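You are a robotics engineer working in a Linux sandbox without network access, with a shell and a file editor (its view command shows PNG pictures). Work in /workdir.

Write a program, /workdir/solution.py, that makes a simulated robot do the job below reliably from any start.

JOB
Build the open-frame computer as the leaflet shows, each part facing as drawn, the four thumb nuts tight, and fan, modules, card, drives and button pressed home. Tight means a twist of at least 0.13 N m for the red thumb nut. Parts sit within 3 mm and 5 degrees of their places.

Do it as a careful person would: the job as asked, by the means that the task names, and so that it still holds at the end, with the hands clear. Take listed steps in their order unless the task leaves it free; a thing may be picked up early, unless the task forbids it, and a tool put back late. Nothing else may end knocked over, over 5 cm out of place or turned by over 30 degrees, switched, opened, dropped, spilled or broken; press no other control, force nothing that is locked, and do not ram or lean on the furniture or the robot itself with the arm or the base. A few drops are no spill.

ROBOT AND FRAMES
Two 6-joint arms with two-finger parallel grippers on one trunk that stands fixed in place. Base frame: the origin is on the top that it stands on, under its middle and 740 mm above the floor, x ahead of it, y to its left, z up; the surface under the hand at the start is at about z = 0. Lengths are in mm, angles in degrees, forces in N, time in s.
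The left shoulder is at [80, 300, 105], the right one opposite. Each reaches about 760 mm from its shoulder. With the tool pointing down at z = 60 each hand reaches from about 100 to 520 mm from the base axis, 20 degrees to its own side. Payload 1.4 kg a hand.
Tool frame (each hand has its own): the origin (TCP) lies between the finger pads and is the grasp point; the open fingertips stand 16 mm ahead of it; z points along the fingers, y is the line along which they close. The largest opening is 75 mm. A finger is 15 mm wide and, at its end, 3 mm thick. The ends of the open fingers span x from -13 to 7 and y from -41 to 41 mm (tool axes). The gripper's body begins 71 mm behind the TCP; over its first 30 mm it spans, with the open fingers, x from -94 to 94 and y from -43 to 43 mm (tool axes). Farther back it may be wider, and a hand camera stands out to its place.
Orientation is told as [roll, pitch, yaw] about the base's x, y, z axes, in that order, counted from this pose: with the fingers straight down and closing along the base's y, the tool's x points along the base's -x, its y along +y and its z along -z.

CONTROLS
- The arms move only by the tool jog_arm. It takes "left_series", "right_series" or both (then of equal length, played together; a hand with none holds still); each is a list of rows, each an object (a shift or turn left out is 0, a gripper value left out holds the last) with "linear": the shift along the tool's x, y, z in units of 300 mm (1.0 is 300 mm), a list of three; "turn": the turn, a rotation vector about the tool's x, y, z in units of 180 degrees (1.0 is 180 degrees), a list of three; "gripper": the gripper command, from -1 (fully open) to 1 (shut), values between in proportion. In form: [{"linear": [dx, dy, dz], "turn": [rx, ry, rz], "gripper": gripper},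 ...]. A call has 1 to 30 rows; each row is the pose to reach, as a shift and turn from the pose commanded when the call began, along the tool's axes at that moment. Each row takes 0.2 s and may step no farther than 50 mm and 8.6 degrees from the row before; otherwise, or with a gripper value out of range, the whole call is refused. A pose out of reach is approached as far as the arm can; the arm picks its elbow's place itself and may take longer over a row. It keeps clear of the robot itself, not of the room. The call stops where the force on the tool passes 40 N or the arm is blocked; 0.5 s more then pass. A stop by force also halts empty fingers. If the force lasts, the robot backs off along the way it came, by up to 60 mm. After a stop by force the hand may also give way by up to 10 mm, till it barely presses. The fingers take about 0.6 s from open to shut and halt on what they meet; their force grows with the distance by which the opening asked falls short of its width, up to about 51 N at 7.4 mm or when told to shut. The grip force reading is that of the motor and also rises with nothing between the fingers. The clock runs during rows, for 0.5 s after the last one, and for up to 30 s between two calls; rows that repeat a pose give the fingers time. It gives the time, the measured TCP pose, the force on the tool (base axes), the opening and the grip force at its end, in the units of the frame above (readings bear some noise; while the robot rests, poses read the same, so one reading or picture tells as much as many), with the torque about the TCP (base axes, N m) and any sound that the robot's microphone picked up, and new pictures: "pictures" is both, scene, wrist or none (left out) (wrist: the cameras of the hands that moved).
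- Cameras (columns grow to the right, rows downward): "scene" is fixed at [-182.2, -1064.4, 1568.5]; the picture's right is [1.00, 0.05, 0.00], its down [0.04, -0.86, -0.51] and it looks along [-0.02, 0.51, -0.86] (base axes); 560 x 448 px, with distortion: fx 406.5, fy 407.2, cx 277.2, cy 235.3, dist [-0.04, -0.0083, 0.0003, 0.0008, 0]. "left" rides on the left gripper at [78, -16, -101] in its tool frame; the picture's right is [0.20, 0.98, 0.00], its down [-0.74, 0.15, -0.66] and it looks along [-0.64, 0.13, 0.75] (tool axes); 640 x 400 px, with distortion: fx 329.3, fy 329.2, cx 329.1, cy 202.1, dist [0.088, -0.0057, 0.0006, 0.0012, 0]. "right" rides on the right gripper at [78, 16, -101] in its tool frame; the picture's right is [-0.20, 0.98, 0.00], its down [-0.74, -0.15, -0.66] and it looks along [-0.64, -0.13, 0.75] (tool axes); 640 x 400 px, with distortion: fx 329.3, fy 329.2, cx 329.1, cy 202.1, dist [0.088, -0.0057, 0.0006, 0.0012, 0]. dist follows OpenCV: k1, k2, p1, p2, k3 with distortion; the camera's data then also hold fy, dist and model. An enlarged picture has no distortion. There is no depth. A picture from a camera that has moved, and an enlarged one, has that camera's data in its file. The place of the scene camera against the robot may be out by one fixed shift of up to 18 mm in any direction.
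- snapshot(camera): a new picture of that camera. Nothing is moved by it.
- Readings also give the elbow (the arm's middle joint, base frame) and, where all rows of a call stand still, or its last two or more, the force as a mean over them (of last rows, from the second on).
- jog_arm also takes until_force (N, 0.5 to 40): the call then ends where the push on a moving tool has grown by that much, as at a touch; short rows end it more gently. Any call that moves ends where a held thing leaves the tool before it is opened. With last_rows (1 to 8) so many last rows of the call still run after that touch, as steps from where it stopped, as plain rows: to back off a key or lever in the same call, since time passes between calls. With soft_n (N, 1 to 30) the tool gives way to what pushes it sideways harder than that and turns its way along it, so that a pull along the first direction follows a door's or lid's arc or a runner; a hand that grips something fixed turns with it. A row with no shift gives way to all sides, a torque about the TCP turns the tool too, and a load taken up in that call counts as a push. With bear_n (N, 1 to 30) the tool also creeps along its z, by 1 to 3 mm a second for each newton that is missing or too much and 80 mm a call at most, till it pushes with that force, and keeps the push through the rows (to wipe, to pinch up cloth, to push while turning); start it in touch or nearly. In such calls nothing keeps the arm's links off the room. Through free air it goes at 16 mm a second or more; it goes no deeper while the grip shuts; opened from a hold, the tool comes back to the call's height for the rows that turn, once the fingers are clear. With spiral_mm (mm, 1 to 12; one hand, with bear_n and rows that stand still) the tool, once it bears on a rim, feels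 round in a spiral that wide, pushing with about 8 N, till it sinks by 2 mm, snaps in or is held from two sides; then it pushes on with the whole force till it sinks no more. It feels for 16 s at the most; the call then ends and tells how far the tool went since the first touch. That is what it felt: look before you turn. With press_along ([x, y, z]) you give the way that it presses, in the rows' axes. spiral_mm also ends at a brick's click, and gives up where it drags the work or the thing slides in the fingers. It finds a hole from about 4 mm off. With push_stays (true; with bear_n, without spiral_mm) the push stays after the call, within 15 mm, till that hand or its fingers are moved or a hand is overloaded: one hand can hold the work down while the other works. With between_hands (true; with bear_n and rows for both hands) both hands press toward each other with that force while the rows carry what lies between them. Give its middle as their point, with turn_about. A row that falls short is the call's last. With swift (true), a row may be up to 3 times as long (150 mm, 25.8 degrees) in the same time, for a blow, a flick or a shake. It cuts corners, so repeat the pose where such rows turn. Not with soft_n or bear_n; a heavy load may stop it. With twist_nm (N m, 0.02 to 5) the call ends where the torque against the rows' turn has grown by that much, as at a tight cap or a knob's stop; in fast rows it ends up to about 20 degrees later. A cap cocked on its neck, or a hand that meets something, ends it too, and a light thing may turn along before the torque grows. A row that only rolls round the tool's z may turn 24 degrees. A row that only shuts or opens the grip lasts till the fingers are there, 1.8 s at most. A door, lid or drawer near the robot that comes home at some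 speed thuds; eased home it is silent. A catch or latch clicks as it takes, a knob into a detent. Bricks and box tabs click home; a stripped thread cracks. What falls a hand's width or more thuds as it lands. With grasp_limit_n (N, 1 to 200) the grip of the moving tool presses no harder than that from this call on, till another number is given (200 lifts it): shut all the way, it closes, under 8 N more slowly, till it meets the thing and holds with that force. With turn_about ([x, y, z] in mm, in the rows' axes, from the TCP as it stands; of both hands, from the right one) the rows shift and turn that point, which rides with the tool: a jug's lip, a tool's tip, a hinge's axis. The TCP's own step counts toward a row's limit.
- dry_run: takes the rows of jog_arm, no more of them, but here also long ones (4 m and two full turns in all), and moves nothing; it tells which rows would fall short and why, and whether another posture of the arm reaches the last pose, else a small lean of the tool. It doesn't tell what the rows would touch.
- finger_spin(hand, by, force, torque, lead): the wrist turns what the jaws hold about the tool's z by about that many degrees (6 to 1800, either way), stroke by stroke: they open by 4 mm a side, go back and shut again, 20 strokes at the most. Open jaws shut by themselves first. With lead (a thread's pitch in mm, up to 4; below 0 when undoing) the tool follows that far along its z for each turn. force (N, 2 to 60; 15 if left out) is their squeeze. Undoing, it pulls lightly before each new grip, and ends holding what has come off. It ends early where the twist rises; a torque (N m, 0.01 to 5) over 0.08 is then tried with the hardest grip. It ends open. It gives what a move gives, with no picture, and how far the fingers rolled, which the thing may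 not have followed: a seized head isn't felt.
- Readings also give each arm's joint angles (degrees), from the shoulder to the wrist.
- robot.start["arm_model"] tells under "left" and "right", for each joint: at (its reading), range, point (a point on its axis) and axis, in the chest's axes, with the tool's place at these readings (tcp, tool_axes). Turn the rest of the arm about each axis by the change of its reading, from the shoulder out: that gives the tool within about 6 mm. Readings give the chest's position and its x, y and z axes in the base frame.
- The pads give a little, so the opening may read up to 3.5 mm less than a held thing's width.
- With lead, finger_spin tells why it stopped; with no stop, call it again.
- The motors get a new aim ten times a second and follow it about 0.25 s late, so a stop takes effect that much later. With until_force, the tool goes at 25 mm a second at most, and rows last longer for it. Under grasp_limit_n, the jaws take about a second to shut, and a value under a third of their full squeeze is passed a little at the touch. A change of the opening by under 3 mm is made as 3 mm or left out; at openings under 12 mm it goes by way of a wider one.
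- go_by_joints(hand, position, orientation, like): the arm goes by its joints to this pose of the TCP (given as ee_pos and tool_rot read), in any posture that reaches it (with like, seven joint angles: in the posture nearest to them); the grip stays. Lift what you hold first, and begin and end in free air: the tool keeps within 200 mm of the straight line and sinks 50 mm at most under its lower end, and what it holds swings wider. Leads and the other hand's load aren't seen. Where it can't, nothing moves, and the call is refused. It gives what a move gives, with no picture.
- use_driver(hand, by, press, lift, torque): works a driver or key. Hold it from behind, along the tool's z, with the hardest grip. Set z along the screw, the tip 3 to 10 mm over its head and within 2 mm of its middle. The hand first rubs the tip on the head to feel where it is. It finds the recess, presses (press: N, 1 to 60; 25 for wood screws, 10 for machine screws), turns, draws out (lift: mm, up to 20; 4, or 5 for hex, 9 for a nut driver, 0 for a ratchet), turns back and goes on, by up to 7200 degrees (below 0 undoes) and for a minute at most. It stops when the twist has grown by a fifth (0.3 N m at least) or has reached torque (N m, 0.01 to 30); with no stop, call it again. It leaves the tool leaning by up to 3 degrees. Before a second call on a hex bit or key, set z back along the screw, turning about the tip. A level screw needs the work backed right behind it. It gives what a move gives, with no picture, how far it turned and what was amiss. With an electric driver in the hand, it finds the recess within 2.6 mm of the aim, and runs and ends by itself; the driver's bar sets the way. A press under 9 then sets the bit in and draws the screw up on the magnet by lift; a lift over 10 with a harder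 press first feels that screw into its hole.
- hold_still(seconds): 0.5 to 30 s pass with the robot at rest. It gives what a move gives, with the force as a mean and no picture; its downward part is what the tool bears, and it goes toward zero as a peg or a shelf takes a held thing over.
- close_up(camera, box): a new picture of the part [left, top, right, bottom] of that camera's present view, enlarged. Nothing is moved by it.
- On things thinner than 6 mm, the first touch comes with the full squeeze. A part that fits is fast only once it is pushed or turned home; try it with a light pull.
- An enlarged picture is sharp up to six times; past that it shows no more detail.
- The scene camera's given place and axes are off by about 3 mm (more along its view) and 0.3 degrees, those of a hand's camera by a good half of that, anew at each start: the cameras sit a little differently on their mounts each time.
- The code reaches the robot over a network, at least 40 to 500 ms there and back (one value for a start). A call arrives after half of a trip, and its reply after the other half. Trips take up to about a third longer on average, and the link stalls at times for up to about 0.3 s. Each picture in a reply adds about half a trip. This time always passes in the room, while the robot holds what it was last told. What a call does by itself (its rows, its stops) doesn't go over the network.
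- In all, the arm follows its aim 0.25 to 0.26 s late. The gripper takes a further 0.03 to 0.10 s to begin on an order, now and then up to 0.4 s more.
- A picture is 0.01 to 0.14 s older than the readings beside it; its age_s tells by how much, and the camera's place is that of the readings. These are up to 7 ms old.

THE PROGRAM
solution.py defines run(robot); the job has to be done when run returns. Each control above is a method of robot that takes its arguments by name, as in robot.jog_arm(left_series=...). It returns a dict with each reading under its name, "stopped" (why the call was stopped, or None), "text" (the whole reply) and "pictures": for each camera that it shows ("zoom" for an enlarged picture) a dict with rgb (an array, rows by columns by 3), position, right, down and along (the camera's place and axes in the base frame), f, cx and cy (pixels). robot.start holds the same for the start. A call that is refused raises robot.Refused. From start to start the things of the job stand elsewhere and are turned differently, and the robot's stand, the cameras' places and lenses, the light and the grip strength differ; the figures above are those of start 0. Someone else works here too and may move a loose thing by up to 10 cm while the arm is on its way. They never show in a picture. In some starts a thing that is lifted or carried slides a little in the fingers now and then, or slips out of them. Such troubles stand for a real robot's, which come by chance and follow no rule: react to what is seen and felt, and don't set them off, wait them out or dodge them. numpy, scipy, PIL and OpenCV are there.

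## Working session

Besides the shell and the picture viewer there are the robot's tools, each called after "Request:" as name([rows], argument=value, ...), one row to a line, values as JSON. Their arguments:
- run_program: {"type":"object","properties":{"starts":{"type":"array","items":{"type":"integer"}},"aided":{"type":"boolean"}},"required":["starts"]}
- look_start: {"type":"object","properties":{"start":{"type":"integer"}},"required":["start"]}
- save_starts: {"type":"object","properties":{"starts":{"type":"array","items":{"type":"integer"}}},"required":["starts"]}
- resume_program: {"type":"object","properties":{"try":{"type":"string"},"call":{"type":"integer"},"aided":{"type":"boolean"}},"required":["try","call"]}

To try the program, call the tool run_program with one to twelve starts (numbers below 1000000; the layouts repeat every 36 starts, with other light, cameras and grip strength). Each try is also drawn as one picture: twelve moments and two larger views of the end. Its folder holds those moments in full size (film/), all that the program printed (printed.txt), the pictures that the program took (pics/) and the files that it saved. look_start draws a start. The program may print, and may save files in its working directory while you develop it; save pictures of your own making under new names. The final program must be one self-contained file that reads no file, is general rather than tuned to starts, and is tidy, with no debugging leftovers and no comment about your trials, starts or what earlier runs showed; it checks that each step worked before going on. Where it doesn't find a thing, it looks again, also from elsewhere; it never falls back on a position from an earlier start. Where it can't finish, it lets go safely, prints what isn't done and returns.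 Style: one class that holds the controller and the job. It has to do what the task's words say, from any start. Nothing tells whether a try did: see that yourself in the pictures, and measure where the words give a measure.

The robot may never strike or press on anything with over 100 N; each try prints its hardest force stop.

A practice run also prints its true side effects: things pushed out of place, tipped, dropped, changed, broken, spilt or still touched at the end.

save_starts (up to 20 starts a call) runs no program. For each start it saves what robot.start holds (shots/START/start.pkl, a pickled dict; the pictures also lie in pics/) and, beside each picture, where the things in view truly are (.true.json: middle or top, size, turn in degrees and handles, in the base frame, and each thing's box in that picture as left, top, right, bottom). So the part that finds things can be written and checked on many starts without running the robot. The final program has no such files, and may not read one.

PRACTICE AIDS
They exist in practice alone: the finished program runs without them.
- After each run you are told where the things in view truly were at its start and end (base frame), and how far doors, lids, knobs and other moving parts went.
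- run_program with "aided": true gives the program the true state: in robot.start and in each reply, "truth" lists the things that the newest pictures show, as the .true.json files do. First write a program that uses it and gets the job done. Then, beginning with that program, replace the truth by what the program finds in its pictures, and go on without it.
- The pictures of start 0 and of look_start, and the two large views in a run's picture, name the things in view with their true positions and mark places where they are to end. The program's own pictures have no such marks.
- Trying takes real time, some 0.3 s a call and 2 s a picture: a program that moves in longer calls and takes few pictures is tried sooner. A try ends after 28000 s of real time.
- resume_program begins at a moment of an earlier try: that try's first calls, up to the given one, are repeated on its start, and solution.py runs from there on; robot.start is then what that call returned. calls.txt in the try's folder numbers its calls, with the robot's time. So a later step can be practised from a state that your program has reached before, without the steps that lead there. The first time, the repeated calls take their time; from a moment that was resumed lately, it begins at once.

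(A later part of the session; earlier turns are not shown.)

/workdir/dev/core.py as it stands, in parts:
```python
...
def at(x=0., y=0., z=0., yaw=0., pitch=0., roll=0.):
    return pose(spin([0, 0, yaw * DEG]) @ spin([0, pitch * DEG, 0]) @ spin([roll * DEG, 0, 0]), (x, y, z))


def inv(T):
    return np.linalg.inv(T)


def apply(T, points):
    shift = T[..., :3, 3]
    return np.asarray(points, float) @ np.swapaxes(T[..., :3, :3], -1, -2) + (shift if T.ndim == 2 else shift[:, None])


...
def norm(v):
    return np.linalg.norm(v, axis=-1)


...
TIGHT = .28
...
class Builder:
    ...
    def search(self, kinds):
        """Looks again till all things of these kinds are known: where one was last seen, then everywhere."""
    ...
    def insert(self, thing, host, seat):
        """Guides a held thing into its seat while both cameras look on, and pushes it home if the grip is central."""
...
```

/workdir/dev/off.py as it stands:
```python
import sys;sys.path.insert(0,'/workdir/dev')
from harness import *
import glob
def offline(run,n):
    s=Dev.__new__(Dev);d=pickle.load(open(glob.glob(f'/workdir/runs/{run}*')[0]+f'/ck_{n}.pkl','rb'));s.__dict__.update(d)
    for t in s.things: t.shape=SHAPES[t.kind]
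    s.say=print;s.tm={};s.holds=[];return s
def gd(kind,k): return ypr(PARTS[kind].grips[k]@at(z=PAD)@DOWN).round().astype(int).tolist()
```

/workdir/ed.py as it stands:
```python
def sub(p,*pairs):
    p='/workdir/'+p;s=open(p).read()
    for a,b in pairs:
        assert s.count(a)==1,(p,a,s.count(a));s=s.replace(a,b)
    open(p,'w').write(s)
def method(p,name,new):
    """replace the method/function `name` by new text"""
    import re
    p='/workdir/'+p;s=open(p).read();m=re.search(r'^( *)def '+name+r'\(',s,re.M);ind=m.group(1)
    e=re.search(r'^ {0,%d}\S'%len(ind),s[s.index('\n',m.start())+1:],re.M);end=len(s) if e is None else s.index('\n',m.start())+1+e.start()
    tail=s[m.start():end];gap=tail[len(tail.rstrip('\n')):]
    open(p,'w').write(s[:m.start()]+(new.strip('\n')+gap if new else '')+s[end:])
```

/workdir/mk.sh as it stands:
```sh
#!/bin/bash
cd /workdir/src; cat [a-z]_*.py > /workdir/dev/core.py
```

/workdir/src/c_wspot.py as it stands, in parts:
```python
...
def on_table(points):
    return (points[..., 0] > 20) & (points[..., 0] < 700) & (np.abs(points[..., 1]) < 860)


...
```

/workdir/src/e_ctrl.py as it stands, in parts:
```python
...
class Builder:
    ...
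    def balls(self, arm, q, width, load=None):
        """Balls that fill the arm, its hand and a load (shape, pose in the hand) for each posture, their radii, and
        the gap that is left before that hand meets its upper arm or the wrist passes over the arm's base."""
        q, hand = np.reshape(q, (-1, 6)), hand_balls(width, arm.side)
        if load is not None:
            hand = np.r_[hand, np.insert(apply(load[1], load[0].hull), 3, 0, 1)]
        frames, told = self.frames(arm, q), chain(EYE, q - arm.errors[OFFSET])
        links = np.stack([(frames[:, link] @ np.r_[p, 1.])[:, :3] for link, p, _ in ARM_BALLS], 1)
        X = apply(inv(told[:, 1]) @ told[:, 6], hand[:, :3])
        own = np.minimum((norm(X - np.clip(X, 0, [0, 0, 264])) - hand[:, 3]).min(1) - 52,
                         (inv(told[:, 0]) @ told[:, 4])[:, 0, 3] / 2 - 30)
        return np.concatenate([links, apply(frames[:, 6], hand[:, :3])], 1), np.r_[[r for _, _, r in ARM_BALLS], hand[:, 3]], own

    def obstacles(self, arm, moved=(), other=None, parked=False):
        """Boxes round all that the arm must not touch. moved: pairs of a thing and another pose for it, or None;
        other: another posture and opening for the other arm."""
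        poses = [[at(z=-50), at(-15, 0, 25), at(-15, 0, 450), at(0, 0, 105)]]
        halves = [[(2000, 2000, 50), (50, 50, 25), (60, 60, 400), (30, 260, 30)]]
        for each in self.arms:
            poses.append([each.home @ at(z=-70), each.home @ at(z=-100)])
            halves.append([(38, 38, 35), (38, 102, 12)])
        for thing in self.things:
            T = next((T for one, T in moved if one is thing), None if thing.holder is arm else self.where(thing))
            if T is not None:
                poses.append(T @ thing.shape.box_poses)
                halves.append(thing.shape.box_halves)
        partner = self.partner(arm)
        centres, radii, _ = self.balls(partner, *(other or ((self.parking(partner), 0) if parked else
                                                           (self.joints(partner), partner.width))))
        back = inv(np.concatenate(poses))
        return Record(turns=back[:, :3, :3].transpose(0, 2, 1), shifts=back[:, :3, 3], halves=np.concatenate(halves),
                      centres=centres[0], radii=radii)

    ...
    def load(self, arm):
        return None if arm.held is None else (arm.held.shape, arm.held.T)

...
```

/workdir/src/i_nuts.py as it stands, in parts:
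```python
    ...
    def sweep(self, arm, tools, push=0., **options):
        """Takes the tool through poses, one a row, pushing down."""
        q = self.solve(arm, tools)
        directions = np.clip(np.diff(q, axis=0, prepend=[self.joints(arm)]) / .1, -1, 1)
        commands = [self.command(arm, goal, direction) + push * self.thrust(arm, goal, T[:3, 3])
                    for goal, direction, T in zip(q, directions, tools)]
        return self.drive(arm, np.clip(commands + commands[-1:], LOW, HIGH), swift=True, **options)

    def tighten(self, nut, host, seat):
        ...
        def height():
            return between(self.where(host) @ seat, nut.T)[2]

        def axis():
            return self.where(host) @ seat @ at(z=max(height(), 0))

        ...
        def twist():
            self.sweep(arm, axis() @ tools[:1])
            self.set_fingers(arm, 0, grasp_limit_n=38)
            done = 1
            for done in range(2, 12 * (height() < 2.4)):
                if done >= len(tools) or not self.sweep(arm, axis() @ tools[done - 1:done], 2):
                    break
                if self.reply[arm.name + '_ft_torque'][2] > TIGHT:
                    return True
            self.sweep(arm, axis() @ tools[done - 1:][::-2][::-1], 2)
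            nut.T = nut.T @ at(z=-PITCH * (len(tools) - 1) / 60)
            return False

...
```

View /tmp/m.png

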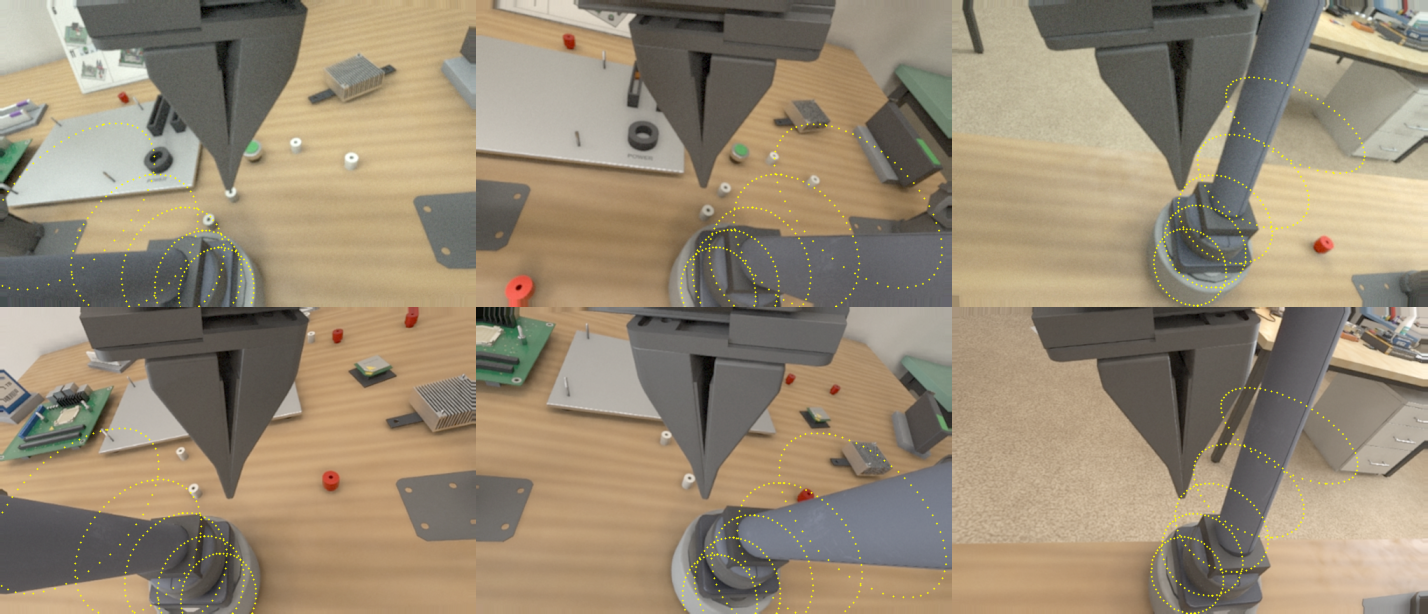

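```bash
cd /workdir && cat > /tmp/t.py <<'E'
import sys;sys.path.insert(0,"/workdir/dev")
from off import *
from scipy.optimize import minimize
F,Y,SD=pickle.load(open('/tmp/kc.pkl','rb'))
def seg(X,a,b): return norm(X-np.clip(X,a,b))
Pn=np.array([(0,0,0),(0,0,-45),(-22,0,-45),(0,0,-90),(-44,0,-50),(-44,0,-90),(-44,0,-128),(-44,0,-166),(-70,0,-90),(-44,30,-90),(-44,-30,-90),(78,0,-101)])
X=apply(F[:,6],Pn);U=apply(inv(F[:,1])@F[:,6],Pn);sel=np.abs(X[:,0,1])<140
bar=seg(X,[0,-300,105],[0,300,105]);mast=seg(X,[0,0,0],[0,0,900]);up=seg(U,[0,0,0],[0,0,264])
print('n',sel.sum(),(Y[sel]==0).sum())
for name,d in (('bar',bar),('mast',mast),('up',up)):
    ok=np.sort(d[Y==1],0);print(name,'least ok',ok[0].round(),'\n   3rd',ok[2].round(),'\n   explains',[(int((d[(Y==0)&sel,j]<ok[0,j]).sum())) for j in range(len(Pn))],[(int((d[(Y==0)&~sel,j]<ok[0,j]).sum())) for j in range(len(Pn))])
ex=np.zeros(len(Y),bool)
for d in (bar,mast,up): ex|=(d<d[Y==1].min(0)).any(1)
print('unexplained',((Y==0)&~ex&sel).sum(),((Y==0)&~ex&~sel).sum(),'of',(Y==0).sum())
k=(Y==0)&~ex&sel;print(np.c_[X[k,0],X[k,5],X[k,7]].round()[:20])
E
python /tmp/t.py
```

```text
n 361 94
bar least ok [10. 10. 14.  5. 15.  9. 18. 45. 22. 16.  9.  2.] 
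   3rd [22. 18. 23. 15. 21. 25. 51. 61. 25. 32. 23.  7.] 
   explains [0, 0, 1, 0, 3, 0, 0, 0, 0, 1, 0, 0] [0, 0, 0, 0, 1, 0, 1, 1, 1, 0, 0, 0]
mast least ok [28. 36. 34. 18. 33. 30. 16.  7. 11. 24. 22.  3.] 
   3rd [37. 38. 49. 27. 43. 40. 26. 21. 39. 27. 28. 16.] 
   explains [2, 4, 1, 2, 2, 2, 3, 0, 1, 3, 2, 0] [0, 0, 0, 0, 0, 0, 0, 0, 0, 0, 0, 0]
up least ok [67. 67. 86. 63. 86. 91. 96. 92. 91. 61. 67. 42.] 
   3rd [ 75.  73.  87.  80.  93.  94.  98. 102.  97.  67.  87.  44.] 
   explains [0, 0, 0, 0, 0, 0, 0, 0, 0, 0, 0, 0] [3, 8, 22, 1, 7, 8, 5, 0, 6, 4, 0, 11]
unexplained 77 101 of 235
[[ 54. -32.  29.  48. -78. 118.  61. -85. 192.]
 [ 42.  -8.  57.  74. -10. 152.  75.  14. 224.]
 [ 37. -15. 117.  46. -39. 214.  59. -23. 287.]
 [ 50.  21.  58. 110.  48. 134. 128.  86. 197.]
 [ 26. 118.  99.   1.  81. 188.   3.  80. 264.]
 [142.  39.  42.  92.  10. 124.  77.  10. 198.]
 [ 76.   1. 103.  28. -23. 188. -10.  -7. 251.]
 [ 42. -61.  34. 100.  -4.  94. 115.  33. 158.]
 [ -9. -42. 143. -34. -72. 236. -31. -69. 311.]
 [ 39. -58.  78.  31. -59. 178.  13. -29. 245.]
 [ 86.  25. 102.  37.  -0. 186.  19.   7. 259.]
 [ 53.  17.  61. 107.  40. 143. 121.  41. 217.]
 [ 35.  42.  61.  74.  27. 152.  76.  35. 228.]
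 [ 33. -17. 103. 103.  -7. 174. 130.  16. 241.]
 [ 51.  26.  73.  60. -15. 164.  68. -12. 239.]
 [ 75.  29.  38.  54.  -4. 130.  49.   3. 206.]
 [ 20. -69.  32.  88. -66. 106. 110. -61. 179.]
 [143.   6.  52. 146.  27. 151. 114.  39. 218.]
 [117. -14. 119. 127. -20. 218. 103. -14. 290.]
 [ -5. -87.  50.  71. -55. 107. 102. -30. 172.]]
```

```bash
cd /workdir && cat > /tmp/t.py <<'E'
import sys;sys.path.insert(0,"/workdir/dev")
from off import *
from scipy.optimize import differential_evolution
F,Y,SD=pickle.load(open('/tmp/kc.pkl','rb'))
def seg(X,a,b): return norm(X-np.clip(X,a,b))
Pn=np.array([(0,0,0),(-10,0,-30),(-25,0,-55),(-44,0,-90),(-44,0,-128),(-44,0,-166),(78,0,-101)])
X=apply(F[:,6],Pn);sel=np.abs(X[:,0,1])<170;X=X[sel];Y=Y[sel]
def dist(p):
    return np.stack([seg(X,[p[0],-p[1],p[2]],[p[0],p[1],p[3]])-p[4:11],seg(X,[p[11],0,p[12]],[p[11],0,p[13]])-p[4:11]-p[14]])
def cost(p): return np.minimum(np.log1p(np.exp(-(2*Y-1)*dist(p).min((0,2))/2)),5).sum()
b=[(-40,30),(0,200),(0,150),(50,300)]+[(20,130)]*6+[(-50,100),(-60,30),(0,200),(100,700),(-60,30)]
r=differential_evolution(cost,b,maxiter=400,popsize=10,seed=1,tol=1e-4);p=r.x;d=dist(p);m=d.min((0,2))
print(r.fun,p.round(1),((m>0)!=Y).sum(),len(Y),(Y==0).sum());print(Counter(np.unravel_index(d[:,k].argmin(),(2,7)) for k in np.flatnonzero(Y==0)))
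bad=(m>0)!=Y;print(np.c_[Y[bad],m[bad],X[bad,0],X[bad,3],X[bad,5]].round()[:25])
E
time OPENBLAS_NUM_THREADS=1 python /tmp/t.py | sed 's/np.int64//g'
```

```text
303.74359011841034 [  1.7   6.2  23.   83.8  52.1  24.7  72.9  82.5  81.8  33.7  48.9 -30.5 129.4 162.1   2. ] 80 434 110
Counter({((1), (3)): 22, ((0), (0)): 19, ((1), (6)): 18, ((1), (4)): 15, ((0), (3)): 12, ((1), (2)): 7, ((0), (6)): 6, ((0), (2)): 5, ((0), (4)): 3, ((1), (0)): 3})
[[   0.   84.   89.  142.   87.   37.  154.  172.   17.  191.  235.]
 [   1.   -1.   53.  -10.   66.   85.  -10.  162.   85.   14.  234.]
 [   0.   56.  113. -141.   44.   20. -151.   80.  -37. -133.  127.]
 [   1.   -3.  102.   28.   27.  129.    8.  122.  120.  -25.  190.]
 [   1.   -0.   32.  -44.  105.   50.  -12.  198.   29.   10.  268.]
 [   0.  126.   94.  159.   37.  171.  150.  101.  211.  169.  163.]
 [   1.  -13.   93.  -56.  118.   31.  -27.  192.    1.   23.  240.]
 [   0.    7.   26.  118.   99.    1.   81.  188.    3.   80.  264.]
 [   0.   94.   90.  166.   20.  123.  165.  115.  113.  159.  190.]
 [   0.   16.  142.   39.   42.   92.   10.  124.   77.   10.  198.]
 [   0.    1.   13.  -58.   59.   -1.  -87.  154.   -6.  -75.  229.]
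 [   1.   -3.   81.    2.  110.   39.  -22.  198.    4.   -6.  264.]
 [   0.   14.   51.   15.  165.   21.    2.  260.   23.   17.  335.]
 [   0.   32.   36.  140.   25.   97.   71.   63.  148.   45.  113.]
 [   0.   71.   18.  151.   94.   36.  137.  192.   54.  161.  262.]
 [   1.   -0.   44.   37.   70.   83.   25.  161.   85.   35.  236.]
 [   1.   -0.   45.  -18.  109.  114.   -5.  181.  137.   19.  249.]
 [   0.  104.   44.  165.   18.  134.  148.   61.  181.  141.  120.]
 [   0.    7.   20.  -69.   32.   88.  -66.  106.  110.  -61.  179.]
 [   0.    2.  117.  -14.  119.  127.  -20.  218.  103.  -14.  290.]
 [   0.   98.   30.  153.   64.   55.  211.  143.   40.  257.  201.]
 [   1.  -17.   40.  -64.   77.   36.  -29.  170.   17.   22.  224.]
 [   0.   15.   40.    1.  140.   61.   30.  233.   44.   42.  307.]
 [   0.   15.   48. -108.   66.  -19. -111.  140.  -52.  -85.  203.]
 [   1.   -1.   97.   32.   64.   65.  -28.  138.   24.  -43.  200.]]
real	0m25.294s
user	0m25.130s
sys	0m0.126s
```

```bash
cd /workdir && cat > /tmp/e1.py <<'E'
import sys;sys.path.insert(0,'/workdir')
from ed import *
sub('src/e_ctrl.py',
("""        the gap that is left before that hand meets its upper arm or the wrist passes over the arm's base.\"\"\"""",
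"""        the gap that is left before the robot holds that hand off its upper arm or chest, or the wrist passes over its base.\"\"\""""),
("""        own = np.minimum((norm(X - np.clip(X, 0, [0, 0, 264])) - hand[:, 3]).min(1) - 52,
                         (inv(told[:, 0]) @ told[:, 4])[:, 0, 3] / 2 - 30)
""","""        flange = apply(arm.home @ told[:, 6], [(-44, 0, -90), (-44, 0, -128)])
        own = np.min([(norm(X - np.clip(X, 0, [0, 0, 264])) - hand[:, 3]).min(1) - 52,
                      norm(flange - np.clip(flange, [-20, 0, 0], [-20, 0, 165])).min(1) - 100,
                      (inv(told[:, 0]) @ told[:, 4])[:, 0, 3] / 2 - 30], 0)
"""),
("""        poses = [[at(z=-50), at(-15, 0, 25), at(-15, 0, 450), at(0, 0, 105)]]
        halves = [[(2000, 2000, 50), (50, 50, 25), (60, 60, 400), (30, 260, 30)]]
""","""        poses = [[at(z=-50), at(-12, 0, 20), at(-12, 0, 50), at(-12, 0, 450)]]
        halves = [[(2000, 2000, 50), (52, 52, 20), (46, 46, 50), (30, 30, 400)]]
"""))
sub('src/c_wspot.py',("(points[..., 0] > 20)","(points[..., 0] > -20)"))
E
python /tmp/e1.py; ./mk.sh; cat feas.py; ls shots | tr '\n' ' '
```

```text
import sys,glob,json;sys.path.insert(0,'/workdir/dev')
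from harness import *
class Fake:
    def __init__(s,n): s.start=pickle.load(open(f'/workdir/shots/{n}/start.pkl','rb'))
def world(n,seed=None):
    b=Builder(Fake(n));rng=np.random.default_rng(n if seed is None else seed)
    for f in glob.glob(f'/workdir/shots/{n}/pics/*.true.json'):
        J=json.load(open(f));J=J if isinstance(J,list) else J['things']
        for t in J:
            if t['name'] in NAMES:
                k,T=tpose(t)
                if not any(o.kind==k and norm(o.T[:2,3]-T[:2,3])<5 for o in b.things): b.add_thing(k,T,spread(1,1))
    for a in b.arms: a.errors[OFFSET]=rng.normal(size=6)*[1,1.5,2,2.5,2,3];a.read=a.cmd=b.parking(a);a.width=0
    return b
if __name__=='__main__':
  for n in map(int,sys.argv[1:]):
    b=world(n);fr=b.all_of('frame')[0];bo=b.all_of('board')[0];out=[]
    from collections import Counter
    c=Counter(t.kind for t in b.things);miss={k:v-c[k] for k,v in dict(spacer=4,nut=4,module=2,drive=2,card=1,chip=1,sink=1,fan=1,button=1,leaflet=1).items() if c[k]<v}
    B=at(BOARD_X,0,17.6)
    steps=[('spacer',at(BOARD_X+x,y,0)) for x,y in HOLES]+[('board',B)]+[('nut',B@at(*p)) for p in HOLES[:2]]+[('chip',B@at(*SOCKET,3)),('sink',B@at(*SOCKET,7.4))]+[('nut',B@at(*p,13.7)) for p in POSTS]+[('fan',B@at(*SOCKET,37))]+[('module',B@at(*p)) for p in SLOTS]+[('card',B@at(*CARD_SLOT)),('button',at(*RING,3))]+[('drive',at(*p)) for p in BAYS[::-1]]
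    for kind,S in steps:
        G=fr.T@S;loose=[t for t in b.all_of(kind) if not t.placed]
        if not loose: continue
        t0=time.time();way,t=b.best_way(loose,G);c=way.cost
        if c<np.inf: s=f'{kind[:3]}:'+''.join(a.name[0] for a,k in way.holds)+('' if way.spot is None else 'T')+f'{c:.0f}'+(f'({time.time()-t0:.0f}s)' if time.time()-t0>3 else '')
        else:
            f=lambda st:''.join(x for i,x in enumerate('LR') if cheapest(st[0][i],lambda k:st[1](i,k)[0])[1]<np.inf) or '!!'
            s=f'[{kind[:3].upper()} {f(b.outset(t))}>{f(b.station(t,G,True))}]'
        t.T=G;t.placed=True
        if kind=='nut': s+='/%d'%max(b.stroke(a,t,G)[0] for a in b.arms)
        out.append(s)
    print(n,ypr(fr.T)[[0,1,3]].round(),miss or '',' '.join(out),flush=True)
0 1 10 11 12 13 14 15 16 17 18 19 2 20 21 22 23 24 25 26 27 28 29 3 30 31 32 33 34 35 36 37 4 5 6 7 8 9 
```

```bash
cd /workdir && cat > /tmp/e1.py <<'E'
import sys;sys.path.insert(0,'/workdir')
from ed import *
sub('src/i_nuts.py',
("""            done = 1
            for done in range(2, 12 * (height() < 2.4)):
                if done >= len(tools) or not self.sweep(arm, axis() @ tools[done - 1:done], 2):
                    break
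                if self.reply[arm.name + '_ft_torque'][2] > TIGHT:
                    return True
            self.sweep(arm, axis() @ tools[done - 1:][::-2][::-1], 2)
""","""            done = 0
            for stop in range(4, min(13, len(tools)) * (height() < 2.2), 2):
                rows, done = tools[done + 1:stop + 1], stop
                if not self.sweep(arm, axis() @ rows, 2):
                    break
                if self.reply[arm.name + '_ft_torque'][2] > TIGHT:
                    return True
            self.sweep(arm, axis() @ tools[done:][::-2][::-1], 2)
"""))
E
python /tmp/e1.py; ./mk.sh; (python feas.py $(seq 0 2 35) > /tmp/f0.txt 2>&1 &  python feas.py $(seq 1 2 35) > /tmp/f1.txt 2>&1; wait); sort -n /tmp/f0.txt /tmp/f1.txt | python -c "
import sys,re
for l in sys.stdin:
    n=l.split()[0];m=re.search(r'\{.*\}',l);bad=re.findall(r'\[[A-Z]{3} [^\]]*\]',l)+[x for x in re.findall(r'\w{3}:\w+(?:\(\d+s\))?(?:/\d+)?',l) if len(re.search(r':([a-zT]+)',x)[1])>1 or int(re.search(r'\d+',x)[0])>9 or re.search(r'/(\d\d?|1[0-2]\d)$',x)]
    print(n,'miss%d'%sum(eval(m[0]).values()) if m else '',' '.join(bad))
"
```

```text
0 miss6 [CAR !!>LR] dri:lrlr15 dri:lrlr15
1 miss7 [MOD !!>LR] car:rlrl16
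2 miss7 dri:l10
3 miss9 car:rlrl16
4 miss8 car:rlrl16
5 miss5 dri:lrlr15 dri:lrlr15
6 miss6 car:rlr11
7 miss8 mod:lrl17 car:rlrl16
8 miss8 [FAN !!>LR] nut:rT6(28s)/210 car:rlrl16
9 miss7 dri:l10
10 miss5 car:rlrl16
11 miss10 mod:lrl17 dri:lrl17 dri:lrl20
12 miss7 car:rlrl16
13 miss8 car:rlr15
14 miss6 dri:lrl12 dri:lrl14
15 miss8 nut:l2/30 car:rlrl16
16 miss7 car:r10 dri:lrl11 dri:lrl12
17 miss6 nut:rT6(48s)/210 nut:rT6(22s)/204 car:rlrl16
18 miss5 
19 miss5 dri:l10
20 miss8 [MOD !!>LR] mod:l14 car:rlr12 dri:lrl17 dri:lrlr20
21 miss7 mod:l10 mod:lrl11
22 miss8 fan:l10 car:rlrl16 dri:l11
23 miss6 dri:lrlr15 dri:lrlr15
24 miss8 car:rlrl16
25 miss6 spa:rT7(12s) mod:l10 car:rlrl16 dri:l10
26 miss4 
27 miss5 dri:lrlr15 dri:lrlr15
28 miss8 mod:l10 car:rlrl16
29 miss7 car:rlrl16
30 miss7 mod:l11 dri:lrl10 dri:lrl11
31 miss8 
32 miss4 nut:r1(11s)/100 mod:rlr13 dri:lrl10 dri:lrl11
33 miss8 
34 miss7 car:rlrl16
35 miss9 car:rlrl16
```

```bash
cd /workdir; ls; wc -l src/*.py; cat mk.sh; cat dev/stub.py
```

```text
cal.py
cal2.py
cal2_models.py
cl.py
colours.py
det0.py
det1.py
dev
ed.py
feas.py
jl.py
k0.py
lagfit.py
last.sh
mk.sh
mont.py
pics
rect.py
runs
sc.py
scale.py
see.py
shots
show.py
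solution.py
src
start0
summ.py
tab.py
   150 src/a_geom.py
   201 src/b_shapes.py
   181 src/c_vision.py
   117 src/c_wspot.py
   103 src/d_parts.py
   528 src/e_ctrl.py
   188 src/f_find.py
   136 src/g_plan.py
   256 src/h_hand.py
    80 src/i_nuts.py
    87 src/j_job.py
     2 src/z_dev.py
  2029 total
#!/bin/bash
cd /workdir/src; cat [a-z]_*.py > /workdir/dev/core.py
import sys; sys.path.insert(0,'/workdir/dev')
from harness import *
def run(robot): Dev(robot).job()
```

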